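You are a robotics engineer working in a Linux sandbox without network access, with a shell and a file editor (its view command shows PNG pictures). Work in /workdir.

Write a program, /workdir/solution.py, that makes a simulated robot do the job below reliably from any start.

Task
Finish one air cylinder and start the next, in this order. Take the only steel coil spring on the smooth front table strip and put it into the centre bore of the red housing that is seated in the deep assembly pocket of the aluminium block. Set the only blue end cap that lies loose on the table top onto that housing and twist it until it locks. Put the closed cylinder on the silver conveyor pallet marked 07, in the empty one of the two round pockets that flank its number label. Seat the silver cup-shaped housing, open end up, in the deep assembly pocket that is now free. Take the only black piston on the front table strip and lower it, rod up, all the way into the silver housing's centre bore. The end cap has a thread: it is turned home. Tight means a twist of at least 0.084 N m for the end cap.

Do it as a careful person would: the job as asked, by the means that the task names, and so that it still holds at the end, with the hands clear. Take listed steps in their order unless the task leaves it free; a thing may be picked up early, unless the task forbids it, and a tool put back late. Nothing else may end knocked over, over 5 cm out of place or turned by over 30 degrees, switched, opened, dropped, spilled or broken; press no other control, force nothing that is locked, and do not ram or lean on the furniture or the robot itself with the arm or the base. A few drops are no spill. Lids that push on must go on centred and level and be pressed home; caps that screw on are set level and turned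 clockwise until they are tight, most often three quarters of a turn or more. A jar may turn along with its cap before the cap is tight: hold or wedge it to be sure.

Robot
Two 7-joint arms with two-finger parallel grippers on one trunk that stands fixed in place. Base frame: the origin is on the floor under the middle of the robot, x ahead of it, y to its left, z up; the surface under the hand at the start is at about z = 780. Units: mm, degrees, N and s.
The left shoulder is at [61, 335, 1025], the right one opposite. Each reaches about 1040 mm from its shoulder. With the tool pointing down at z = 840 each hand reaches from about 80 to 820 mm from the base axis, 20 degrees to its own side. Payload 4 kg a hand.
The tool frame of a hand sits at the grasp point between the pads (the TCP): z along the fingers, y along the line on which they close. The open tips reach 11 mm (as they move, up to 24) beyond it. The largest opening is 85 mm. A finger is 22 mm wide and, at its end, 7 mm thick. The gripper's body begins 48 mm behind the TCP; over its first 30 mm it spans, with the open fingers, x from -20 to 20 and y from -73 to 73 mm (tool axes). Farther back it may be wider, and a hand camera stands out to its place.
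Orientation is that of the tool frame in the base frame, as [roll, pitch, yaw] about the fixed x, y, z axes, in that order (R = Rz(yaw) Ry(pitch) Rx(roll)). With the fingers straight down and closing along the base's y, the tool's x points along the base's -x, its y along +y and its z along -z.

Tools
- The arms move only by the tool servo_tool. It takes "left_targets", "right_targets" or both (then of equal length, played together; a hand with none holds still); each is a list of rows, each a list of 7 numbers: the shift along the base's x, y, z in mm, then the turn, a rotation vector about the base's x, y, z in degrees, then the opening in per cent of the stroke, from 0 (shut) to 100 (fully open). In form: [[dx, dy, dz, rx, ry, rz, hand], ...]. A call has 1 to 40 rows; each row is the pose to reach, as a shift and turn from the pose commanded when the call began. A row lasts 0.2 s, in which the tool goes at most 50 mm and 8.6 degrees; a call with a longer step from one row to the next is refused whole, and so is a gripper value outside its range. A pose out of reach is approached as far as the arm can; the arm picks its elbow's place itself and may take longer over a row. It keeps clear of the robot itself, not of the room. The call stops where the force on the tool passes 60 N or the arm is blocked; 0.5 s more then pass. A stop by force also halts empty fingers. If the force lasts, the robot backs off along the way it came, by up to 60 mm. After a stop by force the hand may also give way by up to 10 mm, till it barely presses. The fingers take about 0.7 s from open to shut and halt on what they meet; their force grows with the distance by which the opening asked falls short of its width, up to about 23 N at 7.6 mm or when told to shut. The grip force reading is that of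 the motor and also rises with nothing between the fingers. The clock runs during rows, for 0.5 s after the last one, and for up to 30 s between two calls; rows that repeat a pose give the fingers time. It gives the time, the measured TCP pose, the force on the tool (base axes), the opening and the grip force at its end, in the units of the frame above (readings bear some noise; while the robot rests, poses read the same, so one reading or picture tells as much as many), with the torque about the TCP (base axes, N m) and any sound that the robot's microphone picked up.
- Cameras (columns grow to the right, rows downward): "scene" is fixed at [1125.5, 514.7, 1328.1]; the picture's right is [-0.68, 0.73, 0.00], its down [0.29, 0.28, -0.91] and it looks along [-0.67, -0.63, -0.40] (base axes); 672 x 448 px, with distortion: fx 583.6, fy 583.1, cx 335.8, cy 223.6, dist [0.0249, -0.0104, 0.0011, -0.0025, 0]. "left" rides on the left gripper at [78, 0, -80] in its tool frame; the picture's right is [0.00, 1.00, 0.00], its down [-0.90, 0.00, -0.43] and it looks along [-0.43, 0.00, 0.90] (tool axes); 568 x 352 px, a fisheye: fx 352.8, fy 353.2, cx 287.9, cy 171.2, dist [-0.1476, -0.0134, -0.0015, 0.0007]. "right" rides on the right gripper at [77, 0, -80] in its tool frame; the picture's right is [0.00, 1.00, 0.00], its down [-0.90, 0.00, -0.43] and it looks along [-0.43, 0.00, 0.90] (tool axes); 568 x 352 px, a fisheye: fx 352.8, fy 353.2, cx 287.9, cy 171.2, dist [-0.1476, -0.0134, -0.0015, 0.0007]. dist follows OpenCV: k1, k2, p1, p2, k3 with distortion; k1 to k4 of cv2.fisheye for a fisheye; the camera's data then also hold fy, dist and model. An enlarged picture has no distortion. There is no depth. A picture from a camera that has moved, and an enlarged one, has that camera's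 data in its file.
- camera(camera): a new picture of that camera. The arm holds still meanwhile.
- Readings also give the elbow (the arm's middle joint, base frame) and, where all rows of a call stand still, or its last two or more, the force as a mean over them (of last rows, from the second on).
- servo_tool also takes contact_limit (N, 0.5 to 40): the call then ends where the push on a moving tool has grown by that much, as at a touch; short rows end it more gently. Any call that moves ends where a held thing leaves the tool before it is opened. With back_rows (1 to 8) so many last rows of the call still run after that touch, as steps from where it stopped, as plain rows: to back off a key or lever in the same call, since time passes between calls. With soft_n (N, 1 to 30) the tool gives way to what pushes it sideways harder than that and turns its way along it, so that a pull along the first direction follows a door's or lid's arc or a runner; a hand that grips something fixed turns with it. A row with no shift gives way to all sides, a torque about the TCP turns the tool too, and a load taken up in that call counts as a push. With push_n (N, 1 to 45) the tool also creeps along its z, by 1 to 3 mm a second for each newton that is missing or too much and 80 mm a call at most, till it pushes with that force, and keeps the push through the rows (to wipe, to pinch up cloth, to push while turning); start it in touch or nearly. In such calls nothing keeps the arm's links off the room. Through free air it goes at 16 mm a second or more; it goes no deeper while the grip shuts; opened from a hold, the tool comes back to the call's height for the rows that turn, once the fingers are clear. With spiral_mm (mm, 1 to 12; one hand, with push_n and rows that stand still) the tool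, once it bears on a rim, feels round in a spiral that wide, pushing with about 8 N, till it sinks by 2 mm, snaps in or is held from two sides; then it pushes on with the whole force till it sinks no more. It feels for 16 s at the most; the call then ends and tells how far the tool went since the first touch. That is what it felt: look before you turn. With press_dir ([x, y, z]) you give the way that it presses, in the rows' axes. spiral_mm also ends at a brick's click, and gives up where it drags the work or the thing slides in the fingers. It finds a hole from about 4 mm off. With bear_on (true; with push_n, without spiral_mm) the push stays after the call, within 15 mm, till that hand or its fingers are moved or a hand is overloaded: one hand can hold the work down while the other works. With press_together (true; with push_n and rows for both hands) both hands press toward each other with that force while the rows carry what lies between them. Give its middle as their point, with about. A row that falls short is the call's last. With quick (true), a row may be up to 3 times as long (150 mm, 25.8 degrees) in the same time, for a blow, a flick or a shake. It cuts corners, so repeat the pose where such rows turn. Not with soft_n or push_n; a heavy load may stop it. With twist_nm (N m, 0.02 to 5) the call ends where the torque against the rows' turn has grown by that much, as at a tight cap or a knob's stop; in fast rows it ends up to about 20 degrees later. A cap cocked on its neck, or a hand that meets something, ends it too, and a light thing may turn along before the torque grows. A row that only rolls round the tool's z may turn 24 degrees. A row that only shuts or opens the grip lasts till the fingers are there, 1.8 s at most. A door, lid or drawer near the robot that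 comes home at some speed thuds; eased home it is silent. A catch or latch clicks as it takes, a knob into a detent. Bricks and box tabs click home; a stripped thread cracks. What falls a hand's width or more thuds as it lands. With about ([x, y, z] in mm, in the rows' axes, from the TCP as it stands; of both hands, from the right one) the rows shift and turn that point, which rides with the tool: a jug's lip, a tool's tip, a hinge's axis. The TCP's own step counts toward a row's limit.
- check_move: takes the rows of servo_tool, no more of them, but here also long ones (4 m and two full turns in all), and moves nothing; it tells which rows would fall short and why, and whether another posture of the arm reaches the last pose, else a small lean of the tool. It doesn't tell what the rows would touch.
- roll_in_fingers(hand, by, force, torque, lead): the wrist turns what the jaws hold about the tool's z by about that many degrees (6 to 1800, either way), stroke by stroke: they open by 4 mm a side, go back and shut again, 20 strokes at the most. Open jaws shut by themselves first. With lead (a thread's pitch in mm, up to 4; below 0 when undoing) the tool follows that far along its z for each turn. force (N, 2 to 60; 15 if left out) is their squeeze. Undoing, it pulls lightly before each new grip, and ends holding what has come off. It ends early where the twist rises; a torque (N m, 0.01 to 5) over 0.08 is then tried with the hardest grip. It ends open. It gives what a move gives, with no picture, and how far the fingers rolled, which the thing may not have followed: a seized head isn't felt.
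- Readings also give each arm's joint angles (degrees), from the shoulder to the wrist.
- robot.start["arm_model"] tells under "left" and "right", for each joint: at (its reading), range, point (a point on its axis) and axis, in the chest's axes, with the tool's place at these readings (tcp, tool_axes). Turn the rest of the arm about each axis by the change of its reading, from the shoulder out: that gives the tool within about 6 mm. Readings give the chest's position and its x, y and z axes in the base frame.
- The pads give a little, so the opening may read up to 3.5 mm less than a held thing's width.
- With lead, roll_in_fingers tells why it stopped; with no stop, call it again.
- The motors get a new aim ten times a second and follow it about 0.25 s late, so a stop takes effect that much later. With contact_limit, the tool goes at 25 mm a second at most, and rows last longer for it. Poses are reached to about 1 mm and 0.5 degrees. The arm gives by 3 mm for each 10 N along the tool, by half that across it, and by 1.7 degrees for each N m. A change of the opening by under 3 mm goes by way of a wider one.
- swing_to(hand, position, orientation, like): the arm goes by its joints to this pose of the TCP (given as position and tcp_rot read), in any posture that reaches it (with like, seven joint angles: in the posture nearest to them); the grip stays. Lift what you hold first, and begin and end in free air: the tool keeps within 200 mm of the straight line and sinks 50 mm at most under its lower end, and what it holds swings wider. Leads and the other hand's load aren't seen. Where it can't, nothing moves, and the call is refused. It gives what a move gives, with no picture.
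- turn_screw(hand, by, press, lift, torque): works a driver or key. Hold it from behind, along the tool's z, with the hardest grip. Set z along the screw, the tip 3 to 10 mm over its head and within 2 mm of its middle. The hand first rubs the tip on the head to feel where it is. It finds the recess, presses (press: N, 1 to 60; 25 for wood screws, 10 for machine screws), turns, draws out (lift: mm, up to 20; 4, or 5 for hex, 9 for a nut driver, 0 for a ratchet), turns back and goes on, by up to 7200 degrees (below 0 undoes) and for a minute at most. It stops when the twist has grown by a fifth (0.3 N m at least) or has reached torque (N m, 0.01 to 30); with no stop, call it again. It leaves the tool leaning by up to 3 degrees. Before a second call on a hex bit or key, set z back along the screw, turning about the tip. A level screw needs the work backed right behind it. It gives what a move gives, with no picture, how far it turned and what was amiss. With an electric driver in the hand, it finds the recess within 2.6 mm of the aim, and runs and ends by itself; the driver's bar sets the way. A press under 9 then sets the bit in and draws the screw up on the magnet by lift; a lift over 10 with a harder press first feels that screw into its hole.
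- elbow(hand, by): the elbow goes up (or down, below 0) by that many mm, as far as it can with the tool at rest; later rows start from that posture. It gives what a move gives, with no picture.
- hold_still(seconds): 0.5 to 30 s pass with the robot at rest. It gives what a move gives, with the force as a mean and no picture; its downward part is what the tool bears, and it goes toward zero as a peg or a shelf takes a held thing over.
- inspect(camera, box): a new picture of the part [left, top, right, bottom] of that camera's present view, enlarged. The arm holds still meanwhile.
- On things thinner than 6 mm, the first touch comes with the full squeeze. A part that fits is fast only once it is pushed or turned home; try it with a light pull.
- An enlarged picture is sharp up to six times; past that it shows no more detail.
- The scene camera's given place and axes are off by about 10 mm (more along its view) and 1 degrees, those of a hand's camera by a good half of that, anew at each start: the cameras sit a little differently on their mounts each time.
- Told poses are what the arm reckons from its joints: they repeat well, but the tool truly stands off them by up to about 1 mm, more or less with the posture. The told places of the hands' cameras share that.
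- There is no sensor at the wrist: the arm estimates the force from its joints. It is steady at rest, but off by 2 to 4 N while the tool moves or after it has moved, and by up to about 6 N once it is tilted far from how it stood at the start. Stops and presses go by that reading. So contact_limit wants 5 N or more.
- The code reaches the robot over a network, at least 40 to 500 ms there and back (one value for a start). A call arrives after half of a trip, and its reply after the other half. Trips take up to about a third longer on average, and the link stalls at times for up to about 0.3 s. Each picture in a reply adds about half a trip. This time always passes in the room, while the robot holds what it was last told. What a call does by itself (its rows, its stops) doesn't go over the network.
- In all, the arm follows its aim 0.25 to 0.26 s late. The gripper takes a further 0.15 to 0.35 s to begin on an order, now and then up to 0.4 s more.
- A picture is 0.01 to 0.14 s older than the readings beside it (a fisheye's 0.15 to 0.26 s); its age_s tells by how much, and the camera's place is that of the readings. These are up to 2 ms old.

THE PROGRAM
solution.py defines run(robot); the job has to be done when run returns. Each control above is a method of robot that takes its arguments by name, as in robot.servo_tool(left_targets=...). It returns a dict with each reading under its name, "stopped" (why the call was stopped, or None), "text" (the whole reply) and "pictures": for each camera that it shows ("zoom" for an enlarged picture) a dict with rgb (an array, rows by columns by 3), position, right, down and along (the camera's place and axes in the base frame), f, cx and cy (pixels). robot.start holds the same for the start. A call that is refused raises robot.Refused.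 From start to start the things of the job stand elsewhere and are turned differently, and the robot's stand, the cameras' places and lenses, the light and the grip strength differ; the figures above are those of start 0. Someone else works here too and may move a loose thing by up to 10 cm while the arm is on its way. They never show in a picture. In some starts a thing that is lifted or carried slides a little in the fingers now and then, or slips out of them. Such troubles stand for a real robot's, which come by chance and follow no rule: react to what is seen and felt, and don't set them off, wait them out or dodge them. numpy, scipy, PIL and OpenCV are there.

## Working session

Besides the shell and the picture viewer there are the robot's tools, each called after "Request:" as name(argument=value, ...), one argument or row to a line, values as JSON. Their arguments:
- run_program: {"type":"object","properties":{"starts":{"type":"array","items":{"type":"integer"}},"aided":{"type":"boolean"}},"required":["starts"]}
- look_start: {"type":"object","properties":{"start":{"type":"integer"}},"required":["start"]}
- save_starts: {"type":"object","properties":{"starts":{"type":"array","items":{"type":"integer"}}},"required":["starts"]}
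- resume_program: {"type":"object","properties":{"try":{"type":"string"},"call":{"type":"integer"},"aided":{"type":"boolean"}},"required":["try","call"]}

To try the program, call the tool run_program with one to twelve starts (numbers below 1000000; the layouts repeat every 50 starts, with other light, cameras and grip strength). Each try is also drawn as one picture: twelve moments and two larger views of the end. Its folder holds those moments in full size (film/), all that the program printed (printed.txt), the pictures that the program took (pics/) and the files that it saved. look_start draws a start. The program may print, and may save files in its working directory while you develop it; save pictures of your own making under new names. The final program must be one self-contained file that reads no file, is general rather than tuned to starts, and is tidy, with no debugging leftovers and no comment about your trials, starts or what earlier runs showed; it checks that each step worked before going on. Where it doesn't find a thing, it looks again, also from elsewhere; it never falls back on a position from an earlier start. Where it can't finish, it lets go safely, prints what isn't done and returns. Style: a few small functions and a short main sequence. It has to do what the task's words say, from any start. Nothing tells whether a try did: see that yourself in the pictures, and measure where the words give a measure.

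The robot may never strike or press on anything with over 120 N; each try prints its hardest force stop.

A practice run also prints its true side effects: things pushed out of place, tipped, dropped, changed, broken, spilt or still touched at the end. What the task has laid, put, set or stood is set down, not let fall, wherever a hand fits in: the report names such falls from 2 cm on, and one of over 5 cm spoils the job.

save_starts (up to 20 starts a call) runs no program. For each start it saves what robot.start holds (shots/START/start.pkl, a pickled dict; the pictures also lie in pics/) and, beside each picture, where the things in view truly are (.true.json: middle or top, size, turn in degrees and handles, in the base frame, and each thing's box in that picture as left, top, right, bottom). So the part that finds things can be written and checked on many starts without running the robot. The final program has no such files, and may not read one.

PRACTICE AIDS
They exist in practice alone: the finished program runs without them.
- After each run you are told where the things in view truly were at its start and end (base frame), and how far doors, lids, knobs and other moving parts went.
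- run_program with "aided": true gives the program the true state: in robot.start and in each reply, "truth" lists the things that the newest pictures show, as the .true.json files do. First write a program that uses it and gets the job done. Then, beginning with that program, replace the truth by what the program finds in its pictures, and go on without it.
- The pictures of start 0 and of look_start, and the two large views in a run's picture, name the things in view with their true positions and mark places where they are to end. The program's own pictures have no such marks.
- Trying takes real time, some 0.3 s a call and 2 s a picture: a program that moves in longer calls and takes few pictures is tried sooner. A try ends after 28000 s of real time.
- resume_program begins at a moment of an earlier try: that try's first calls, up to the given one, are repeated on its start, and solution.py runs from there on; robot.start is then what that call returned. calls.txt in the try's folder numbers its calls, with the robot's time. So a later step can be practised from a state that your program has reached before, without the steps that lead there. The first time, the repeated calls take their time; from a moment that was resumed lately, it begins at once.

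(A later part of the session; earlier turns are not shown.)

```bash
cd /workdir && sed -n 680,1000p solution.py
```

```text
            with suppress(Mishap):
                yield score, area, examine(area.arm, part, place)


def locate(part, areas, origin):
    """The area where a lost part lies, and its pose: the first sure match, else the best fair one."""
    for _ in range(2):
        fair = []
        for score, area, pose in suspects(part, areas, origin):
            if pose.quality > max(0.35, 0.92 - score):
                return area, pose
            if pose.quality > max(0.35, 0.78 - score):
                fair.append((score + pose.quality, area, pose))
        if fair:
            return max(fair, key=lambda match: match[0])[1:]
    raise Failed(f"the {part.name} is lost and nowhere to be seen")


# ---------------------------------------------------------------- handling parts

def grip_point(top, rot, width, bite, back=4.0):
    """The TCP at which the pads' lowest corners are `bite` under the top and `back` behind its middle."""
    ahead = np.cross(UP, rot.apply([0, 1, 0]))
    return top - bite * UP - back * ahead - rot.apply([-11.0, 0.0, tip_reach(width)])


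def reach_round(arm, grips, drop):
    """Comes down at one grip after another until the fingers find room, else at the roomiest; gives that grip."""
    def shortfall(grip):
        arm.move(at_least(arm.aim, grip.pos[2] + drop), rest=0)
        arm.opening = grip.width + 9
        arm.travel(grip.pos + drop * UP, grip.rot, 80.0)
        arm.lower(drop)
        return arm.pos[2] - grip.pos[2]

    tried = []
    for grip in grips:
        tried.append((shortfall(grip), grip))
        if tried[-1][0] < 2:
            return grip
    if len(tried) < 2:
        raise Mishap("the fingers find no room")
    grip = min(tried, key=lambda pair: pair[0])[1]
    shortfall(grip)
    return grip


def let_go(arm, part):
    """Opens the fingers and lifts them off the part."""
    arm.grip(1.3 * part.width + 4)
    arm.move(arm.aim + 45 * UP, speed=80.0)
    arm.reset(arm.joints)


def withdraw(arm):
    """Sets down whatever the hand holds, where it is, and draws the hand clear."""
    if arm.parked:
        return
    with suppress(Mishap):
        arm.grip(arm.opening)
        if arm.holding:
            arm.lower(arm.aim[2] - TABLE)
            arm.grip(arm.width + 8)
        arm.move(arm.aim + 30 * UP)
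    arm.park()


def pick(arm, part, top, swerves):
    """Grips the upright part with the hand turned by one of these angles; gives its top in the tool frame."""
    leans = [spin(swerve) * arm.aim_rot for swerve in swerves]
    grips = [Grip(grip_point(top, rot, part.width, part.bite), rot, part.width) for rot in leans]
    grips = [grip for grip, swerve in zip(grips, swerves) if not swerve or arm.descends(grip.pos, grip.rot)]
    grip = reach_round(arm, grips, part.bite + 20)
    if arm.pos[2] - grip.pos[2] > part.bite / 2:
        raise Mishap(f"the fingers have no room beside the {part.name}")
    arm.grip(part.width - 8)
    if abs(arm.width - part.width) > 3:
        raise Mishap(f"the fingers missed the {part.name}")
    return arm.rot.inv().apply(top - arm.pos) * [1, 0, 1]


def carry(part, hold, seat):
    """Brings the held part, low and slowly, to where the camera sees the seat."""
    arm, above = seat.arm, part.height * UP - seat.rot.apply(hold)
    clearance = 30 if seat.centre[0] - arm.aim[0] > FITTINGS else 70
    arm.move(at_least(arm.aim + 20 * UP, TABLE + clearance + above[2]), speed=50.0)
    if norm((arm.aim - seat.centre)[:2]) > norm((seat.gate - seat.centre)[:2]):
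        arm.move(at_least(seat.gate + above, arm.aim[2]), seat.rot, CARRY)
    arm.move(arm.viewpoint(seat.centre, seat.rot), seat.rot, CARRY)


def enters(arm, goal, entry, slack):
    """Lowers the TCP to the goal, and tells whether it followed to within `slack`."""
    arm.move(goal + (entry + 4) * UP, speed=40.0)
    for height in sorted({max(entry - 5, 0), 0}, reverse=True):
        arm.move(goal + height * UP, speed=20.0)
        if arm.pos[2] - arm.aim[2] > slack:
            return False
    return True


def insert(part, hold, seat):
    """Lowers the held part into the seat, feeling round for it where it catches, and lets go."""
    arm = seat.arm
    goal, entry = seat.centre + part.release * UP - arm.rot.apply(hold), part.height - part.release
    arm.move(at_least(goal, arm.aim[2]), speed=CARRY)
    if part.release > part.rise:
        # A steady push would wedge the fingers in the bore, so the part is tried at one place after another.
        shifts = (spin(137.5 * k).apply([0.6 * np.sqrt(k % 30), 0, 0]) for k in range(90))
        if not any(enters(arm, goal + shift, entry, 2.0) for shift in shifts):
            raise Mishap(f"the {part.name} doesn't go in")
    elif not enters(arm, goal, entry, 1.5):
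        arm.play(np.zeros((3, 3)), np.zeros((3, 3)), push_n=8.0, spiral_mm=5.0, press_dir=[0, 0, -1])
    let_go(arm, part)


def clear_of(level, pos, rot, width):
    """That place of the TCP, raised until the pads' corners and the gripper's body are over the level."""
    corners = [(-11.0, 0.0, tip_reach(width)), (11.0, 0.0, tip_reach(width)), (-56.0, 0.0, -64.0)]
    return at_least(pos, level + 1.5 - rot.apply(corners)[:, 2].min())


def fallen_grips(area, part, pose):
    """The ways to grip a fallen part; first those that can stand it up."""
    waist = pose.centre + (part.height / 2 - part.waist) * pose.axis
    heading = area.heading if slant_of(pose.axis) > 165 else heading_of(pose.axis)
    for turn, (least, shift) in product((0, 180, 90, -90), ((part.tilts[0], 0), (0, 0), (0, -9), (0, 9))):
        for tilt in range(least, 50, 6):
            rot = lean(heading + turn, tilt)
            width = extent(part, pose.axis, rot.apply([0, 1, 0]))
            goal = (pose.centre if turn % 180 else waist) - rot.apply([shift, 0, tip_reach(width) - 7])
            if area.arm.descends(goal, rot):
                yield Grip(clear_of(area.spot[2], goal, rot, width), rot, width)
                break


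def righting_lean(area, part, axis):
    """The lean at the free spot from which the held part tips upright, else one that lays it on its side."""
    def slant(rot):
        angle = slant_of(rot.apply(axis))
        return min(angle, 180 - angle) if part is SPRING else angle

    leans = [lean(area.heading, tilt) for tilt in range(-18, part.tilts[1] + 1, 2)]
    leans = [rot for rot in leans if area.arm.reaches(area.spot, rot)]
    tips_up = min(map(slant, leans)) < slant_of([girth(part), 0.0, part.height]) + 10
    return min(leans, key=lambda rot: slant(rot) if tips_up else abs(slant(rot) - 90))


def stand_up(area, part, pose):
    """Takes a fallen part to the free spot and sets it down there, as upright as the hand can."""
    arm = area.arm
    width = reach_round(arm, fallen_grips(area, part, pose), 50.0).width
    arm.grip(0.0)
    if not arm.holding:
        raise Mishap(f"the fingers missed the fallen {part.name}")
    hold, axis = arm.rot.inv().apply([pose.centre - arm.pos, pose.axis])
    rot = righting_lean(area, part, axis)
    goal = area.spot + extent(part, rot.apply(axis), UP) / 2 * UP - rot.apply(hold)
    arm.move(arm.aim + 25 * UP, speed=50.0)
    arm.travel(clear_of(area.spot[2], goal, rot, width) + 20 * UP, rot, CARRY)
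    arm.lower(20.0)
    arm.grip(width + 10)
    arm.move(at_least(arm.aim + 50 * UP, CRUISE), speed=80.0)


def recover(part, areas, origin):
    """Finds a lost part, stands it up if it has fallen over, and gives the middle of its top."""
    for _ in range(10):
        try:
            area, pose = locate(part, areas, origin - part.height / 2 * UP)
            if slant_of(abs(pose.axis) if part is SPRING else pose.axis) < 12:
                return at_least(pose.centre + part.height / 2 * UP, TABLE + part.height)
            stand_up(area, part, pose)
        except Mishap as mishap:
            print(f"Trying again: {mishap}.")
            for area in areas:
                withdraw(area.arm)
    raise Failed(f"the {part.name} can't be got back")


def seated(part, seat, top):
    """Whether the part is home in the seat when the middle of its top is there."""
    return top is not None and norm((top - seat.centre)[:2]) < 4 and top[2] - seat.centre[2] < part.rise + 1.7


def whereabouts(part, seat, areas, origin):
    """The middle of the part's top: in the seat, or else wherever it is found and stood up."""
    arm, depth = seat.arm, 4.0 * (part.width > 30)
    top = measure(arm, part.near, seat.centre + part.rise * UP, seat.rot, depth)
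    if seated(part, seat, top):
        return top
    guess = recover(part, areas, origin)
    top = measure(arm, part.near, guess, arm.stance(guess), depth / 2)
    return guess if top is None else top


def put(part, seat, areas, stations, fasten=None):
    """Finds the part and takes it to its seat, again if need be, until it is home and fast; gives its top there."""
    arm, areas = seat.arm, [area._replace(views=look_over(area)) for area in areas]
    top = origin = search(arm, part.far, part.near, stations, 4.0 * (part is CYLINDER))
    if origin is None:
        raise Failed(f"the {part.name} is nowhere to be seen")
    for attempt in range(12):
        fast = fasten is None
        try:
            if fasten and seated(part, seat, top):
                fasten(arm, top)
                fast = True
            else:
                hold = pick(arm, part, top, np.roll(SWERVES, 1 - attempt) if attempt else [0])
                carry(part, hold, seat)
                seat = measure_seat(seat)
                insert(part, hold, seat)
        except Mishap as mishap:
            print(f"Trying again: {mishap}.")
            withdraw(arm)
        top = whereabouts(part, seat, areas, origin)
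        if fast and seated(part, seat, top):
            return top
    raise Failed(f"the {part.name} doesn't go home")


def stroke(arm, centre):
    """Turns a sixth of a turn clockwise; gives the mean twist, from the torque and from the arm's wind-up."""
    readings = []
    for _ in range(12):
        if arm.width > arm.opening + 7:
            raise Mishap("the fingertips have slipped off the end cap")
        arm.orbit(centre, -5)
        readings.append(arm.moment[2] + np.cross(arm.aim - centre, arm.force)[2] / 1000)
        readings.append((arm.rot * arm.aim_rot.inv()).as_rotvec(degrees=True)[2] / WIND_UP)
    return np.mean(readings)


def twist_cap(arm, top):
    """Turns the cap clockwise under both fingertips, whose push wedges the housing in its pocket."""
    rot = spin(30) * arm.stance(top)
    touch = grip_point(top, rot, 28.0, 0.0, back=3.0)
    # The arm gives way outward as well as upward, so the push aims a little toward the shoulder.
    press = lean(heading_of(top - arm.shoulder), -10).apply(UP)
    arm.grip(28.0)
    arm.move(touch + 8 * UP, rot)
    give, twists = 15.0, []
    try:
        for count in range(12):
            free = stroke(arm, top)
            arm.move(touch + 8 * UP, rot)
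            arm.holding = True
            arm.move(touch + give * press, speed=30.0)
            twists.append(stroke(arm, top + give * press) - free)
            give, arm.holding = min(give + 32 - arm.force[2], 34), False
            arm.move(arm.pos + 8 * UP, speed=40.0)
            arm.move(touch + 8 * UP, rot)
            if count > 3 and np.mean(twists[-3:]) > TIGHT:
                return
    finally:
        let_go(arm, CAP)
    raise Failed("the end cap doesn't get tight")


def assemble(left, right):
    """Does the steps of the job, and yields after each."""
    left.unfold()
    right.unfold()
    find_mount(left)
    left.park()
    pocket = find_pallet_pocket(left)
    pallet = lay_out(left, pocket.centre, OVER_PALLET, (0, 0), -35)
    find_mount(right)
    rim = find_red_housing(right)
    table = lay_out(right, np.array([*rim.centre[:2], TABLE]), OVER_TABLE, (-360, 90), -30)

    def fetch(part, seat, stations=OVER_STRIP, fasten=None):
        return put(part, seat, [table], [(x, y, TABLE + part.height) for x, y in stations], fasten)

    yield fetch(SPRING, rim)
    cap = fetch(CAP, rim, OVER_FITTINGS + OVER_STRIP, twist_cap)
    yield cap
    yield put(CYLINDER, pocket, [table, pallet], [cap])
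    yield fetch(HOUSING, rim._replace(shape=POCKET, centre=rim.centre - HOUSING.rise * UP))
    yield fetch(PISTON, rim._replace(shape=SILVER_RIM))


def run(robot):
    steps = ["spring into the red housing", "end cap on and tight", "cylinder onto pallet 07",
             "silver housing into the block", "piston into the silver housing"]
    left, right = Arm(robot, "left", 50.0), Arm(robot, "right", 25.0)
    left.other, right.other = right, left
    try:
        for _ in assemble(left, right):
            steps.pop(0)
    except (Failed, robot.Refused) as reason:
        print(f"Stopped: {reason}. Not done: {'; '.join(steps)}.")
    withdraw(left)
    withdraw(right)
```

Request:
run_program(
  starts=[5071,5028,5016,5046,249,5042,103,731205,88413,412937,66009,900134],
)

```text
start 5071: the program ran to its end; ended at 887 s after 516 calls; force stops 0; side effects: none; picture: runs/072_start5071/film.png
truly, at the start (base frame, mm): coil spring middle [415.0, -96.0, 788.0], turned -69.0 degrees; housing in block top [794.0, -202.0, 810.0], turned -90.0 degrees; cylinder housing middle [794.0, -202.0, 819.0], turned -40.0 degrees; rear right pocket of pallet seven top [782.0, 163.0, 936.0], turned -90.0 degrees; cylinder housing middle [433.0, -200.0, 792.0], turned -51.0 degrees; deep assembly pocket top [794.0, -202.0, 807.0], turned -90.0 degrees; piston middle [433.0, -317.0, 790.0], turned -142.0 degrees; housing silver top [433.0, -200.0, 783.0], turned -162.0 degrees; cylinder housing middle [663.0, 163.0, 948.0], turned -35.0 degrees; conveyor pallet middle [715.0, 196.0, 922.0], turned -90.0 degrees; relay middle [542.0, -523.0, 791.0], turned -87.0 degrees; three-pole terminal block middle [574.0, -562.0, 791.0], turned -87.0 degrees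; circuit board middle [555.0, -560.0, 783.0], turned -87.0 degrees; capacitor middle [542.0, -598.0, 796.0], turned -87.0 degrees
truly, at the end (base frame, mm): housing in block top [782.0, 163.0, 939.0], turned 49.0 degrees; cylinder housing middle [782.0, 163.0, 948.0], turned 99.0 degrees; rear right pocket of pallet seven top [782.0, 163.0, 936.0], turned -90.0 degrees; cylinder housing middle [794.0, -202.0, 819.0], turned -21.0 degrees; deep assembly pocket top [794.0, -202.0, 807.0], turned -90.0 degrees; piston middle [794.0, -203.0, 820.0], turned -92.0 degrees; housing silver top [794.0, -202.0, 810.0], turned -132.0 degrees; relay middle [542.0, -523.0, 791.0], turned -87.0 degrees; three-pole terminal block middle [574.0, -562.0, 791.0], turned -87.0 degrees; circuit board middle [555.0, -560.0, 783.0], turned -87.0 degrees; cylinder housing middle [663.0, 163.0, 948.0], turned -35.0 degrees; capacitor middle [542.0, -598.0, 796.0], turned -87.0 degrees; conveyor pallet middle [715.0, 196.0, 922.0], turned -90.0 degrees; duct cover middle [747.0, -474.0, 809.0], turned -90.0 degrees; two-pole terminal block middle [580.0, -653.0, 787.0], turned -65.0 degrees; end cap middle [782.0, 163.0, 961.0], turned 13.0 degrees
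truly, parts that move: conveyor clamp knob turns from 0 (shut) to 360 (open) degrees: 0 at the start, 0 to 0 on the way, 0 at the end; plate clamp knob turns from 0 (shut) to 360 (open) degrees: 0 at the start, 0 to 0 on the way, 0 at the end; spring slide slides from 0 (shut) to 80 (open) mm: 0 at the start, 0 to 0 on the way, 0 at the end

start 5028: the program ran to its end; ended at 810 s after 506 calls; force stops 0; side effects: none; picture: runs/072_start5028/film.png
truly, at the start (base frame, mm): coil spring middle [416.0, -91.0, 788.0], turned 96.0 degrees; housing in block top [794.0, -202.0, 810.0], turned -90.0 degrees; cylinder housing middle [794.0, -202.0, 819.0], turned -40.0 degrees; rear right pocket of pallet seven top [782.0, 163.0, 936.0], turned -90.0 degrees; cylinder housing middle [426.0, -195.0, 792.0], turned 83.0 degrees; deep assembly pocket top [794.0, -202.0, 807.0], turned -90.0 degrees; piston middle [407.0, -278.0, 790.0], turned -59.0 degrees; housing silver top [426.0, -195.0, 783.0], turned -28.0 degrees; cylinder housing middle [663.0, 163.0, 948.0], turned -35.0 degrees; conveyor pallet middle [715.0, 196.0, 922.0], turned -90.0 degrees
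truly, at the end (base frame, mm): housing in block top [782.0, 164.0, 939.0], turned 53.0 degrees; cylinder housing middle [782.0, 164.0, 948.0], turned 103.0 degrees; rear right pocket of pallet seven top [782.0, 163.0, 936.0], turned -90.0 degrees; cylinder housing middle [795.0, -202.0, 819.0], turned 112.0 degrees; deep assembly pocket top [794.0, -202.0, 807.0], turned -90.0 degrees; piston middle [795.0, -202.0, 820.0], turned 9.0 degrees; housing silver top [795.0, -202.0, 810.0], turned 1.0 degrees; relay middle [542.0, -523.0, 791.0], turned -87.0 degrees; three-pole terminal block middle [574.0, -562.0, 791.0], turned -87.0 degrees; circuit board middle [555.0, -560.0, 783.0], turned -87.0 degrees; cylinder housing middle [663.0, 163.0, 948.0], turned -35.0 degrees; capacitor middle [542.0, -598.0, 796.0], turned -87.0 degrees; conveyor pallet middle [715.0, 196.0, 922.0], turned -90.0 degrees; duct cover middle [747.0, -475.0, 809.0], turned -90.0 degrees; two-pole terminal block middle [580.0, -653.0, 787.0], turned -65.0 degrees; end cap middle [782.0, 164.0, 961.0], turned 14.0 degrees
truly, parts that move: conveyor clamp knob turns from 0 (shut) to 360 (open) degrees: 0 at the start, 0 to 0 on the way, 0 at the end; plate clamp knob turns from 0 (shut) to 360 (open) degrees: 0 at the start, 0 to 0 on the way, 0 at the end; spring slide slides from 0 (shut) to 80 (open) mm: 0 at the start, 0 to 0 on the way, 0 at the end

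start 5016: the program ran to its end; ended at 1339 s after 834 calls; force stops 0; side effects: none; picture: runs/072_start5016/film.png
truly, at the start (base frame, mm): coil spring middle [420.0, -115.0, 788.0], turned -90.0 degrees; housing in block top [794.0, -202.0, 810.0], turned -90.0 degrees; cylinder housing middle [794.0, -202.0, 819.0], turned -40.0 degrees; rear right pocket of pallet seven top [782.0, 163.0, 936.0], turned -90.0 degrees; cylinder housing middle [400.0, -201.0, 792.0], turned -57.0 degrees; deep assembly pocket top [794.0, -202.0, 807.0], turned -90.0 degrees; piston middle [402.0, -289.0, 790.0], turned -156.0 degrees; housing silver top [400.0, -201.0, 783.0], turned -168.0 degrees; cylinder housing middle [663.0, 163.0, 948.0], turned -35.0 degrees; conveyor pallet middle [715.0, 196.0, 922.0], turned -90.0 degrees
truly, at the end (base frame, mm): housing in block top [781.0, 163.0, 939.0], turned 145.0 degrees; cylinder housing middle [781.0, 163.0, 948.0], turned -165.0 degrees; rear right pocket of pallet seven top [781.0, 163.0, 936.0], turned -90.0 degrees; cylinder housing middle [794.0, -201.0, 819.0], turned -15.0 degrees; deep assembly pocket top [794.0, -202.0, 807.0], turned -90.0 degrees; piston middle [794.0, -202.0, 820.0], turned -50.0 degrees; housing silver top [794.0, -201.0, 810.0], turned -126.0 degrees; relay middle [542.0, -523.0, 791.0], turned -87.0 degrees; three-pole terminal block middle [574.0, -562.0, 791.0], turned -87.0 degrees; circuit board middle [555.0, -560.0, 783.0], turned -87.0 degrees; cylinder housing middle [662.0, 163.0, 948.0], turned -35.0 degrees; capacitor middle [542.0, -598.0, 796.0], turned -87.0 degrees; conveyor pallet middle [715.0, 196.0, 922.0], turned -90.0 degrees; duct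 cover middle [747.0, -475.0, 809.0], turned -90.0 degrees; two-pole terminal block middle [580.0, -653.0, 787.0], turned -65.0 degrees; end cap middle [781.0, 163.0, 961.0], turned 107.0 degrees
truly, parts that move: conveyor clamp knob turns from 0 (shut) to 360 (open) degrees: 0 at the start, 0 to 0 on the way, 0 at the end; plate clamp knob turns from 0 (shut) to 360 (open) degrees: 0 at the start, 0 to 0 on the way, 0 at the end; spring slide slides from 0 (shut) to 80 (open) mm: 0 at the start, 0 to 0 on the way, 0 at the end; outer left cupboard door turns from 0 (shut) to 100 (open) degrees: 0 at the start, 0 to 0 on the way, 0 at the end
Trying again: stopped in row 20 (left hand): the held thing left the tool.
Trying again: stopped in row 13 (right hand): the held thing left the tool.

start 5046: the program ran to its end; ended at 774 s after 515 calls; force stops 0; side effects: none; picture: runs/072_start5046/film.png
truly, at the start (base frame, mm): coil spring middle [433.0, -50.0, 788.0], turned -90.0 degrees; housing in block top [794.0, -152.0, 810.0], turned -90.0 degrees; cylinder housing middle [794.0, -152.0, 819.0], turned -40.0 degrees; rear right pocket of pallet seven top [782.0, 213.0, 936.0], turned -90.0 degrees; cylinder housing middle [414.0, -163.0, 792.0], turned 25.0 degrees; deep assembly pocket top [794.0, -152.0, 807.0], turned -90.0 degrees; piston middle [415.0, -217.0, 790.0], turned -113.0 degrees; housing silver top [414.0, -163.0, 783.0], turned -86.0 degrees; relay middle [542.0, -473.0, 791.0], turned -87.0 degrees; cylinder housing middle [663.0, 213.0, 948.0], turned -35.0 degrees; circuit board middle [555.0, -510.0, 783.0], turned -87.0 degrees; three-pole terminal block middle [574.0, -512.0, 791.0], turned -87.0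 degrees; capacitor middle [542.0, -548.0, 796.0], turned -87.0 degrees; end cap middle [687.0, -220.0, 784.0], turned -90.0 degrees
truly, at the end (base frame, mm): housing in block top [782.0, 213.0, 939.0], turned 62.0 degrees; cylinder housing middle [782.0, 213.0, 948.0], turned 112.0 degrees; rear right pocket of pallet seven top [782.0, 213.0, 936.0], turned -90.0 degrees; cylinder housing middle [794.0, -153.0, 819.0], turned 52.0 degrees; deep assembly pocket top [794.0, -152.0, 807.0], turned -90.0 degrees; piston middle [793.0, -153.0, 820.0], turned -53.0 degrees; housing silver top [794.0, -153.0, 810.0], turned -59.0 degrees; cylinder housing middle [663.0, 213.0, 948.0], turned -35.0 degrees; relay middle [542.0, -473.0, 791.0], turned -87.0 degrees; three-pole terminal block middle [574.0, -512.0, 791.0], turned -87.0 degrees; capacitor middle [542.0, -548.0, 796.0], turned -87.0 degrees; circuit board middle [555.0, -510.0, 783.0], turned -87.0 degrees; conveyor pallet middle [715.0, 246.0, 922.0], turned -90.0 degrees; two-pole terminal block middle [580.0, -603.0, 787.0], turned -65.0 degrees; duct cover middle [747.0, -425.0, 809.0], turned -90.0 degrees; end cap middle [782.0, 213.0, 961.0], turned 25.0 degrees
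truly, parts that move: conveyor clamp knob turns from 0 (shut) to 360 (open) degrees: 0 at the start, 0 to 0 on the way, 0 at the end; spring slide slides from 0 (shut) to 80 (open) mm: 0 at the start, 0 to 0 on the way, 0 at the end; plate clamp knob turns from 0 (shut) to 360 (open) degrees: 0 at the start, 0 to 0 on the way, 0 at the end; outer left cupboard door turns from 0 (shut) to 100 (open) degrees: 0 at the start, 0 to 0 on the way, 0 at the end

start 249: the program ran to its end; ended at 798 s after 559 calls; force stops 0; side effects: none; picture: runs/072_start249/film.png
truly, at the start (base frame, mm): coil spring middle [403.0, -100.0, 788.0], turned -90.0 degrees; housing in block top [794.0, -202.0, 810.0], turned -90.0 degrees; cylinder housing middle [794.0, -202.0, 819.0], turned -40.0 degrees; rear right pocket of pallet seven top [782.0, 163.0, 936.0], turned -90.0 degrees; cylinder housing middle [401.0, -211.0, 792.0], turned 153.0 degrees; deep assembly pocket top [794.0, -202.0, 807.0], turned -90.0 degrees; piston middle [401.0, -288.0, 790.0], turned -136.0 degrees; housing silver top [401.0, -211.0, 783.0], turned 42.0 degrees; cylinder housing middle [663.0, 163.0, 948.0], turned -35.0 degrees; conveyor pallet middle [715.0, 196.0, 922.0], turned -90.0 degrees
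truly, at the end (base frame, mm): housing in block top [782.0, 163.0, 939.0], turned 46.0 degrees; cylinder housing middle [782.0, 163.0, 948.0], turned 96.0 degrees; rear right pocket of pallet seven top [782.0, 163.0, 936.0], turned -90.0 degrees; cylinder housing middle [795.0, -202.0, 819.0], turned -157.0 degrees; deep assembly pocket top [794.0, -202.0, 807.0], turned -90.0 degrees; piston middle [795.0, -202.0, 820.0], turned -61.0 degrees; housing silver top [795.0, -202.0, 810.0], turned 92.0 degrees; relay middle [542.0, -523.0, 791.0], turned -87.0 degrees; three-pole terminal block middle [574.0, -562.0, 791.0], turned -87.0 degrees; cylinder housing middle [663.0, 163.0, 948.0], turned -35.0 degrees; circuit board middle [555.0, -560.0, 783.0], turned -87.0 degrees; capacitor middle [542.0, -598.0, 796.0], turned -87.0 degrees; conveyor pallet middle [715.0, 196.0, 922.0], turned -90.0 degrees; duct cover middle [747.0, -475.0, 809.0], turned -90.0 degrees; two-pole terminal block middle [580.0, -653.0, 787.0], turned -65.0 degrees; end cap middle [782.0, 163.0, 961.0], turned 10.0 degrees
truly, parts that move: conveyor clamp knob turns from 0 (shut) to 360 (open) degrees: 0 at the start, 0 to 0 on the way, 0 at the end; plate clamp knob turns from 0 (shut) to 360 (open) degrees: 0 at the start, 0 to 0 on the way, 0 at the end; spring slide slides from 0 (shut) to 80 (open) mm: 0 at the start, 0 to 0 on the way, 0 at the end; outer left cupboard door turns from 0 (shut) to 100 (open) degrees: 0 at the start, 0 to 0 on the way, 0 at the end
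Trying again: stopped in row 19 (right hand): the held thing left the tool.

start 5042: the program ran to its end; ended at 922 s after 645 calls; force stops 0; side effects: none; picture: runs/072_start5042/film.png
truly, at the start (base frame, mm): coil spring middle [455.0, -53.0, 788.0], turned -92.0 degrees; housing in block top [844.0, -152.0, 810.0], turned -90.0 degrees; cylinder housing middle [844.0, -152.0, 819.0], turned -40.0 degrees; rear right pocket of pallet seven top [832.0, 213.0, 936.0], turned -90.0 degrees; cylinder housing middle [450.0, -165.0, 792.0], turned -118.0 degrees; deep assembly pocket top [844.0, -152.0, 807.0], turned -90.0 degrees; piston middle [455.0, -236.0, 790.0], turned 105.0 degrees; housing silver top [450.0, -165.0, 783.0], turned 131.0 degrees; cylinder housing middle [713.0, 213.0, 948.0], turned -35.0 degrees
truly, at the end (base frame, mm): housing in block top [831.0, 213.0, 939.0], turned -177.0 degrees; cylinder housing middle [831.0, 213.0, 948.0], turned -127.0 degrees; rear right pocket of pallet seven top [832.0, 213.0, 936.0], turned -90.0 degrees; cylinder housing middle [845.0, -153.0, 819.0], turned -89.0 degrees; deep assembly pocket top [844.0, -152.0, 807.0], turned -90.0 degrees; piston middle [845.0, -153.0, 820.0], turned 148.0 degrees; housing silver top [845.0, -153.0, 810.0], turned 160.0 degrees; relay middle [592.0, -473.0, 791.0], turned -87.0 degrees; capacitor middle [592.0, -548.0, 796.0], turned -87.0 degrees; cylinder housing middle [713.0, 213.0, 948.0], turned -35.0 degrees; circuit board middle [605.0, -510.0, 783.0], turned -87.0 degrees; three-pole terminal block middle [624.0, -512.0, 791.0], turned -87.0 degrees; conveyor pallet middle [765.0, 246.0, 922.0], turned -90.0 degrees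; two-pole terminal block middle [630.0, -603.0, 787.0], turned -65.0 degrees; duct cover middle [797.0, -425.0, 809.0], turned -90.0 degrees; end cap middle [831.0, 213.0, 961.0], turned 122.0 degrees
truly, parts that move: conveyor clamp knob turns from 0 (shut) to 360 (open) degrees: 0 at the start, 0 to 0 on the way, 0 at the end; plate clamp knob turns from 0 (shut) to 360 (open) degrees: 0 at the start, 0 to 0 on the way, 0 at the end; spring slide slides from 0 (shut) to 80 (open) mm: 0 at the start, 0 to 0 on the way, 0 at the end; outer left cupboard door turns from 0 (shut) to 100 (open) degrees: 0 at the start, 0 to 0 on the way, 0 at the end
Trying again: the fingertips have slipped off the end cap.

start 103: the program ran to its end; ended at 892 s after 510 calls; force stops 0; side effects: none; picture: runs/072_start103/film.png
truly, at the start (base frame, mm): coil spring middle [420.0, -50.0, 788.0], turned -90.0 degrees; housing in block top [794.0, -152.0, 810.0], turned -90.0 degrees; cylinder housing middle [794.0, -152.0, 819.0], turned -40.0 degrees; rear right pocket of pallet seven top [782.0, 213.0, 936.0], turned -90.0 degrees; cylinder housing middle [420.0, -150.0, 792.0], turned -90.0 degrees; deep assembly pocket top [794.0, -152.0, 807.0], turned -90.0 degrees; piston middle [426.0, -213.0, 790.0], turned -118.0 degrees; housing silver top [420.0, -150.0, 783.0], turned 159.0 degrees; cylinder housing middle [663.0, 213.0, 948.0], turned -35.0 degrees; conveyor pallet middle [715.0, 246.0, 922.0], turned -90.0 degrees; relay middle [542.0, -473.0, 791.0], turned -87.0 degrees
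truly, at the end (base frame, mm): housing in block top [782.0, 213.0, 939.0], turned 64.0 degrees; cylinder housing middle [782.0, 213.0, 948.0], turned 114.0 degrees; rear right pocket of pallet seven top [782.0, 213.0, 936.0], turned -90.0 degrees; cylinder housing middle [794.0, -152.0, 819.0], turned -63.0 degrees; deep assembly pocket top [794.0, -152.0, 807.0], turned -90.0 degrees; piston middle [793.0, -153.0, 820.0], turned -69.0 degrees; housing silver top [794.0, -152.0, 810.0], turned -174.0 degrees; cylinder housing middle [663.0, 213.0, 948.0], turned -35.0 degrees; relay middle [542.0, -473.0, 791.0], turned -87.0 degrees; three-pole terminal block middle [574.0, -512.0, 791.0], turned -87.0 degrees; capacitor middle [542.0, -548.0, 796.0], turned -87.0 degrees; circuit board middle [555.0, -510.0, 783.0], turned -87.0 degrees; conveyor pallet middle [715.0, 246.0, 922.0], turned -90.0 degrees; two-pole terminal block middle [580.0, -603.0, 787.0], turned -65.0 degrees; duct cover middle [747.0, -425.0, 809.0], turned -90.0 degrees; end cap middle [782.0, 213.0, 961.0], turned 28.0 degrees
truly, parts that move: conveyor clamp knob turns from 0 (shut) to 360 (open) degrees: 0 at the start, 0 to 0 on the way, 0 at the end; spring slide slides from 0 (shut) to 80 (open) mm: 0 at the start, 0 to 0 on the way, 0 at the end; plate clamp knob turns from 0 (shut) to 360 (open) degrees: 0 at the start, 0 to 0 on the way, 0 at the end; outer left cupboard door turns from 0 (shut) to 100 (open) degrees: 0 at the start, 0 to 0 on the way, 0 at the end

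start 731205: the program ran to its end; ended at 818 s after 515 calls; force stops 0; side effects: none; picture: runs/072_start731205/film.png
truly, at the start (base frame, mm): coil spring middle [420.0, -13.0, 788.0], turned -90.0 degrees; housing in block top [794.0, -102.0, 810.0], turned -90.0 degrees; cylinder housing middle [794.0, -102.0, 819.0], turned -40.0 degrees; rear right pocket of pallet seven top [782.0, 263.0, 936.0], turned -90.0 degrees; cylinder housing middle [420.0, -113.0, 792.0], turned -90.0 degrees; deep assembly pocket top [794.0, -102.0, 807.0], turned -90.0 degrees; piston middle [416.0, -186.0, 790.0], turned -47.0 degrees; housing silver top [420.0, -113.0, 783.0], turned 159.0 degrees; cylinder housing middle [663.0, 263.0, 948.0], turned -35.0 degrees; conveyor pallet middle [715.0, 296.0, 922.0], turned -90.0 degrees
truly, at the end (base frame, mm): housing in block top [782.0, 264.0, 939.0], turned 56.0 degrees; cylinder housing middle [782.0, 264.0, 948.0], turned 106.0 degrees; rear right pocket of pallet seven top [782.0, 263.0, 936.0], turned -90.0 degrees; cylinder housing middle [795.0, -101.0, 819.0], turned -64.0 degrees; deep assembly pocket top [794.0, -102.0, 807.0], turned -90.0 degrees; piston middle [795.0, -102.0, 820.0], turned -4.0 degrees; housing silver top [795.0, -101.0, 810.0], turned -175.0 degrees; cylinder housing middle [663.0, 263.0, 948.0], turned -35.0 degrees; relay middle [542.0, -423.0, 791.0], turned -87.0 degrees; conveyor pallet middle [715.0, 296.0, 922.0], turned -90.0 degrees; capacitor middle [542.0, -498.0, 796.0], turned -87.0 degrees; three-pole terminal block middle [574.0, -462.0, 791.0], turned -87.0 degrees; circuit board middle [555.0, -460.0, 783.0], turned -87.0 degrees; two-pole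 terminal block middle [580.0, -553.0, 787.0], turned -65.0 degrees; end cap middle [782.0, 264.0, 961.0], turned 7.0 degrees; duct cover middle [747.0, -374.0, 809.0], turned -90.0 degrees
truly, parts that move: conveyor clamp knob turns from 0 (shut) to 360 (open) degrees: 0 at the start, 0 to 0 on the way, 0 at the end; spring slide slides from 0 (shut) to 80 (open) mm: 0 at the start, 0 to 0 on the way, 0 at the end; plate clamp knob turns from 0 (shut) to 360 (open) degrees: 0 at the start, 0 to 0 on the way, 0 at the end; outer left cupboard door turns from 0 (shut) to 100 (open) degrees: 0 at the start, 0 to 0 on the way, 0 at the end

start 88413: the program ran to its end; ended at 798 s after 565 calls; force stops 0; side effects: none; picture: runs/072_start88413/film.png
truly, at the start (base frame, mm): coil spring middle [470.0, -35.0, 788.0], turned -90.0 degrees; housing in block top [844.0, -152.0, 810.0], turned -90.0 degrees; cylinder housing middle [844.0, -152.0, 819.0], turned -40.0 degrees; rear right pocket of pallet seven top [832.0, 213.0, 936.0], turned -90.0 degrees; cylinder housing middle [470.0, -135.0, 792.0], turned -90.0 degrees; deep assembly pocket top [844.0, -152.0, 807.0], turned -90.0 degrees; piston middle [483.0, -189.0, 790.0], turned 99.0 degrees; housing silver top [470.0, -135.0, 783.0], turned 159.0 degrees; cylinder housing middle [713.0, 213.0, 948.0], turned -35.0 degrees; conveyor pallet middle [765.0, 246.0, 922.0], turned -90.0 degrees
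truly, at the end (base frame, mm): housing in block top [830.0, 214.0, 939.0], turned 51.0 degrees; cylinder housing middle [830.0, 214.0, 948.0], turned 101.0 degrees; rear right pocket of pallet seven top [831.0, 213.0, 936.0], turned -90.0 degrees; cylinder housing middle [844.0, -152.0, 819.0], turned -63.0 degrees; deep assembly pocket top [844.0, -152.0, 807.0], turned -90.0 degrees; piston middle [843.0, -152.0, 820.0], turned 129.0 degrees; housing silver top [844.0, -152.0, 810.0], turned -174.0 degrees; relay middle [592.0, -473.0, 791.0], turned -87.0 degrees; capacitor middle [592.0, -548.0, 796.0], turned -87.0 degrees; cylinder housing middle [712.0, 213.0, 948.0], turned -35.0 degrees; circuit board middle [605.0, -510.0, 783.0], turned -87.0 degrees; three-pole terminal block middle [624.0, -512.0, 791.0], turned -87.0 degrees; conveyor pallet middle [764.0, 246.0, 922.0], turned -90.0 degrees; two-pole terminal block middle [630.0, -603.0, 787.0], turned -65.0 degrees; duct cover middle [797.0, -424.0, 809.0], turned -90.0 degrees; end cap middle [830.0, 214.0, 961.0], turned -6.0 degrees
truly, parts that move: conveyor clamp knob turns from 0 (shut) to 360 (open) degrees: 0 at the start, 0 to 0 on the way, 0 at the end; plate clamp knob turns from 0 (shut) to 360 (open) degrees: 0 at the start, 0 to 0 on the way, 0 at the end; spring slide slides from 0 (shut) to 80 (open) mm: 0 at the start, 0 to 0 on the way, 0 at the end; outer left cupboard door turns from 0 (shut) to 100 (open) degrees: 0 at the start, 0 to 0 on the way, 0 at the end
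Trying again: the fingers missed the spring.

start 412937: the program ran to its end; ended at 859 s after 586 calls; force stops 0; side effects: none; picture: runs/072_start412937/film.png
truly, at the start (base frame, mm): coil spring middle [418.0, -15.0, 788.0], turned -153.0 degrees; housing in block top [794.0, -102.0, 810.0], turned -90.0 degrees; cylinder housing middle [794.0, -102.0, 819.0], turned -40.0 degrees; rear right pocket of pallet seven top [782.0, 263.0, 936.0], turned -90.0 degrees; cylinder housing middle [420.0, -81.0, 792.0], turned -90.0 degrees; deep assembly pocket top [794.0, -102.0, 807.0], turned -90.0 degrees; piston middle [405.0, -189.0, 790.0], turned -99.0 degrees; housing silver top [420.0, -81.0, 783.0], turned 159.0 degrees; cylinder housing middle [663.0, 263.0, 948.0], turned -35.0 degrees
truly, at the end (base frame, mm): housing in block top [782.0, 263.0, 939.0], turned 56.0 degrees; cylinder housing middle [782.0, 263.0, 948.0], turned 106.0 degrees; rear right pocket of pallet seven top [782.0, 263.0, 936.0], turned -90.0 degrees; cylinder housing middle [794.0, -101.0, 819.0], turned -67.0 degrees; deep assembly pocket top [794.0, -102.0, 807.0], turned -90.0 degrees; piston middle [794.0, -101.0, 820.0], turned -55.0 degrees; housing silver top [794.0, -101.0, 810.0], turned -178.0 degrees; cylinder housing middle [663.0, 263.0, 948.0], turned -35.0 degrees; relay middle [542.0, -423.0, 791.0], turned -87.0 degrees; conveyor pallet middle [715.0, 296.0, 922.0], turned -90.0 degrees; capacitor middle [542.0, -498.0, 796.0], turned -87.0 degrees; three-pole terminal block middle [574.0, -462.0, 791.0], turned -87.0 degrees; circuit board middle [555.0, -460.0, 783.0], turned -87.0 degrees; two-pole terminal block middle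 [580.0, -553.0, 787.0], turned -65.0 degrees; end cap middle [782.0, 263.0, 961.0], turned 10.0 degrees; duct cover middle [747.0, -375.0, 809.0], turned -90.0 degrees
truly, parts that move: conveyor clamp knob turns from 0 (shut) to 360 (open) degrees: 0 at the start, 0 to 0 on the way, 0 at the end; spring slide slides from 0 (shut) to 80 (open) mm: 0 at the start, 0 to 0 on the way, 0 at the end; plate clamp knob turns from 0 (shut) to 360 (open) degrees: 0 at the start, 0 to 0 on the way, 0 at the end; outer left cupboard door turns from 0 (shut) to 100 (open) degrees: 0 at the start, 0 to 0 on the way, 0 at the end
Trying again: the fingers missed the spring.

start 66009: the program ran to its end; ended at 790 s after 516 calls; force stops 0; side effects: none; picture: runs/072_start66009/film.png
truly, at the start (base frame, mm): coil spring middle [439.0, -45.0, 788.0], turned 94.0 degrees; housing in block top [794.0, -152.0, 810.0], turned -90.0 degrees; cylinder housing middle [794.0, -152.0, 819.0], turned -40.0 degrees; rear right pocket of pallet seven top [782.0, 213.0, 936.0], turned -90.0 degrees; cylinder housing middle [440.0, -136.0, 792.0], turned 167.0 degrees; deep assembly pocket top [794.0, -152.0, 807.0], turned -90.0 degrees; piston middle [423.0, -225.0, 790.0], turned -93.0 degrees; housing silver top [440.0, -136.0, 783.0], turned 56.0 degrees; cylinder housing middle [663.0, 213.0, 948.0], turned -35.0 degrees
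truly, at the end (base frame, mm): housing in block top [782.0, 213.0, 939.0], turned 87.0 degrees; cylinder housing middle [782.0, 213.0, 948.0], turned 137.0 degrees; rear right pocket of pallet seven top [781.0, 213.0, 936.0], turned -90.0 degrees; cylinder housing middle [795.0, -153.0, 819.0], turned -167.0 degrees; deep assembly pocket top [794.0, -152.0, 807.0], turned -90.0 degrees; piston middle [795.0, -153.0, 820.0], turned -51.0 degrees; housing silver top [795.0, -153.0, 810.0], turned 82.0 degrees; cylinder housing middle [662.0, 213.0, 948.0], turned -35.0 degrees; relay middle [542.0, -473.0, 791.0], turned -87.0 degrees; three-pole terminal block middle [574.0, -512.0, 791.0], turned -87.0 degrees; capacitor middle [542.0, -548.0, 796.0], turned -87.0 degrees; circuit board middle [555.0, -510.0, 783.0], turned -87.0 degrees; conveyor pallet middle [714.0, 246.0, 922.0], turned -90.0 degrees; two-pole terminal block middle [580.0, -603.0, 787.0], turned -65.0 degrees; duct cover middle [747.0, -425.0, 809.0], turned -90.0 degrees; end cap middle [782.0, 213.0, 961.0], turned 50.0 degrees
truly, parts that move: conveyor clamp knob turns from 0 (shut) to 360 (open) degrees: 0 at the start, 0 to 0 on the way, 0 at the end; spring slide slides from 0 (shut) to 80 (open) mm: 0 at the start, 0 to 0 on the way, 0 at the end; plate clamp knob turns from 0 (shut) to 360 (open) degrees: 0 at the start, 0 to 0 on the way, 0 at the end; outer left cupboard door turns from 0 (shut) to 100 (open) degrees: 0 at the start, 0 to 0 on the way, 0 at the end

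start 900134: the program ran to its end; ended at 1657 s after 941 calls; force stops 0; side effects: none; picture: runs/072_start900134/film.png
truly, at the start (base frame, mm): coil spring middle [405.0, -50.0, 788.0], turned -90.0 degrees; housing in block top [794.0, -152.0, 810.0], turned -90.0 degrees; cylinder housing middle [794.0, -152.0, 819.0], turned -40.0 degrees; rear right pocket of pallet seven top [782.0, 213.0, 936.0], turned -90.0 degrees; cylinder housing middle [405.0, -162.0, 792.0], turned 127.0 degrees; deep assembly pocket top [794.0, -152.0, 807.0], turned -90.0 degrees; piston middle [403.0, -215.0, 790.0], turned 149.0 degrees; housing silver top [405.0, -162.0, 783.0], turned 16.0 degrees; cylinder housing middle [663.0, 213.0, 948.0], turned -35.0 degrees; relay middle [542.0, -473.0, 791.0], turned -87.0 degrees; conveyor pallet middle [715.0, 246.0, 922.0], turned -90.0 degrees
truly, at the end (base frame, mm): housing in block top [781.0, 214.0, 939.0], turned 59.0 degrees; cylinder housing middle [781.0, 214.0, 948.0], turned 109.0 degrees; rear right pocket of pallet seven top [782.0, 213.0, 936.0], turned -90.0 degrees; cylinder housing middle [794.0, -151.0, 819.0], turned 163.0 degrees; deep assembly pocket top [794.0, -152.0, 807.0], turned -90.0 degrees; piston middle [794.0, -151.0, 820.0], turned -166.0 degrees; housing silver top [794.0, -151.0, 810.0], turned 52.0 degrees; cylinder housing middle [663.0, 213.0, 948.0], turned -35.0 degrees; relay middle [542.0, -473.0, 791.0], turned -87.0 degrees; three-pole terminal block middle [574.0, -512.0, 791.0], turned -87.0 degrees; capacitor middle [542.0, -548.0, 796.0], turned -87.0 degrees; circuit board middle [555.0, -510.0, 783.0], turned -87.0 degrees; conveyor pallet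 middle [715.0, 246.0, 922.0], turned -90.0 degrees; two-pole terminal block middle [580.0, -603.0, 787.0], turned -65.0 degrees; duct cover middle [747.0, -425.0, 809.0], turned -90.0 degrees; end cap middle [781.0, 214.0, 961.0], turned -158.0 degrees
truly, parts that move: conveyor clamp knob turns from 0 (shut) to 360 (open) degrees: 0 at the start, 0 to 0 on the way, 0 at the end; spring slide slides from 0 (shut) to 80 (open) mm: 0 at the start, 0 to 0 on the way, 0 at the end; plate clamp knob turns from 0 (shut) to 360 (open) degrees: 0 at the start, 0 to 0 on the way, 0 at the end; outer left cupboard door turns from 0 (shut) to 100 (open) degrees: 0 at the start, 0 to 0 on the way, 0 at the end
Trying again: the fingers missed the spring.
Trying again: stopped in row 24 (right hand): the held thing left the tool.
Trying again: stopped in row 9 (right hand): the held thing left the tool.
Trying again: stopped in row 1 (right hand): the held thing left the tool.
```

```bash
cd /workdir && ls runs/072_start900134 && cat runs/072_start900134/printed.txt | head -20 && wc -l runs/072_start900134/calls.txt && head -c 1500 runs/072_start900134/calls.txt; echo; grep -n -i "stop\|left the tool" runs/072_start900134/calls.txt | cut -c1-260 | head -30; cat ck.py | head -60
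```

```text
calls.txt
film
film.png
pics
printed.txt
solution.py
Trying again: the fingers missed the spring.
Trying again: stopped in row 24 (right hand): the held thing left the tool.
Trying again: stopped in row 9 (right hand): the held thing left the tool.
Trying again: stopped in row 1 (right hand): the held thing left the tool.
941 runs/072_start900134/calls.txt
1 5.4 s servo_tool
2 6.9 s servo_tool
3 11.7 s servo_tool
4 12.9 s servo_tool
5 15.6 s swing_to
6 20.1 s servo_tool
7 21.5 s servo_tool
8 26.3 s servo_tool
9 27.6 s servo_tool
10 29.6 s swing_to
11 36.4 s servo_tool
12 37.7 s servo_tool
13 37.8 s inspect
14 38.0 s inspect
15 39.8 s servo_tool
16 39.9 s inspect
17 40.1 s inspect
18 42.3 s servo_tool
19 42.4 s inspect
20 42.7 s inspect
21 46.0 s servo_tool
22 50.4 s servo_tool
23 51.7 s servo_tool
24 53.0 s swing_to
25 56.9 s servo_tool
26 58.1 s servo_tool
27 58.2 s camera
28 61.0 s inspect
29 62.5 s inspect
30 65.2 s servo_tool
31 65.3 s inspect
32 67.1 s servo_tool
33 67.2 s inspect
34 69.2 s servo_tool
35 69.3 s inspect
36 71.1 s servo_tool
37 71.2 s inspect
38 72.7 s servo_tool
39 72.8 s inspect
40 74.8 s servo_tool
41 78.8 s servo_tool
42 80.0 s servo_tool
43 82.0 s swing_to
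44 86.0 s servo_tool
45 87.3 s servo_tool
46 87.4 s inspect
47 87.6 s inspect
48 89.4 s servo_tool
49 89.5 s inspect
50 89.7 s inspect
51 94.0 s servo_tool
52 95.2 s servo_tool
53 95.4 s camera
54 95.8 s inspect
55 98.4 s servo_tool
56 98.6 s inspect
57 100.8 s servo_tool
58 101.0 s inspect
59 102.9 s servo_tool
60 103.0 s inspect
61 105.2 s servo_tool
62 105.3 s inspect
63 107.1 s servo_tool
64 107.3 s inspect
65 108.7 s servo_tool
66 108.9 s inspect
67 109.9 s servo_tool
68 114.6 s servo_tool
69 115.9 s servo_tool
70 116.0 s camera
71 117.9 s servo_tool
72 118.1 s camera
73 120.0 s servo_tool
74 121.2 s servo_tool
75 121.3 s camera
76 123.5 s servo_
import re,glob,sys
for f in sorted(sum([glob.glob(f'runs/{p}/log.txt') for p in sys.argv[1:]],[])):
    L=open(f).read().split('\n');rel=[];spr='';tw='';st=[]
    for l in L:
        if 'twist_cap' in l: rel=rel[-1:]
        if '  stroke' in l: st.append(float(l.split('stroke')[1].split()[0]));tw=str([round(b-a,2) for a,b in zip(st[::2],st[1::2])])
        if '  grip' in l:
            c=re.search(r"'cyl [^']* y(-?\d+)",l);e=re.search(r"'end [^']* y(-?\d+)",l);s=re.search(r"'coi \d+,-?\d+,(9\d+) y-?\d+ (t\d+)",l)
            if c and e: rel.append((int(c[1])-int(e[1]))%360)
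            if s: spr=s[1]+s[2]
    print(f[5:-8],'travel',rel and (rel[-1]-rel[0])%360,'spring',spr,tw[tw.find('['):],'SP',sum('since the first' in l for l in L),'POST',sum('POSTURE' in l for l in L),'!!',sum('!!' in l and 'since the' not in l for l in L))
```

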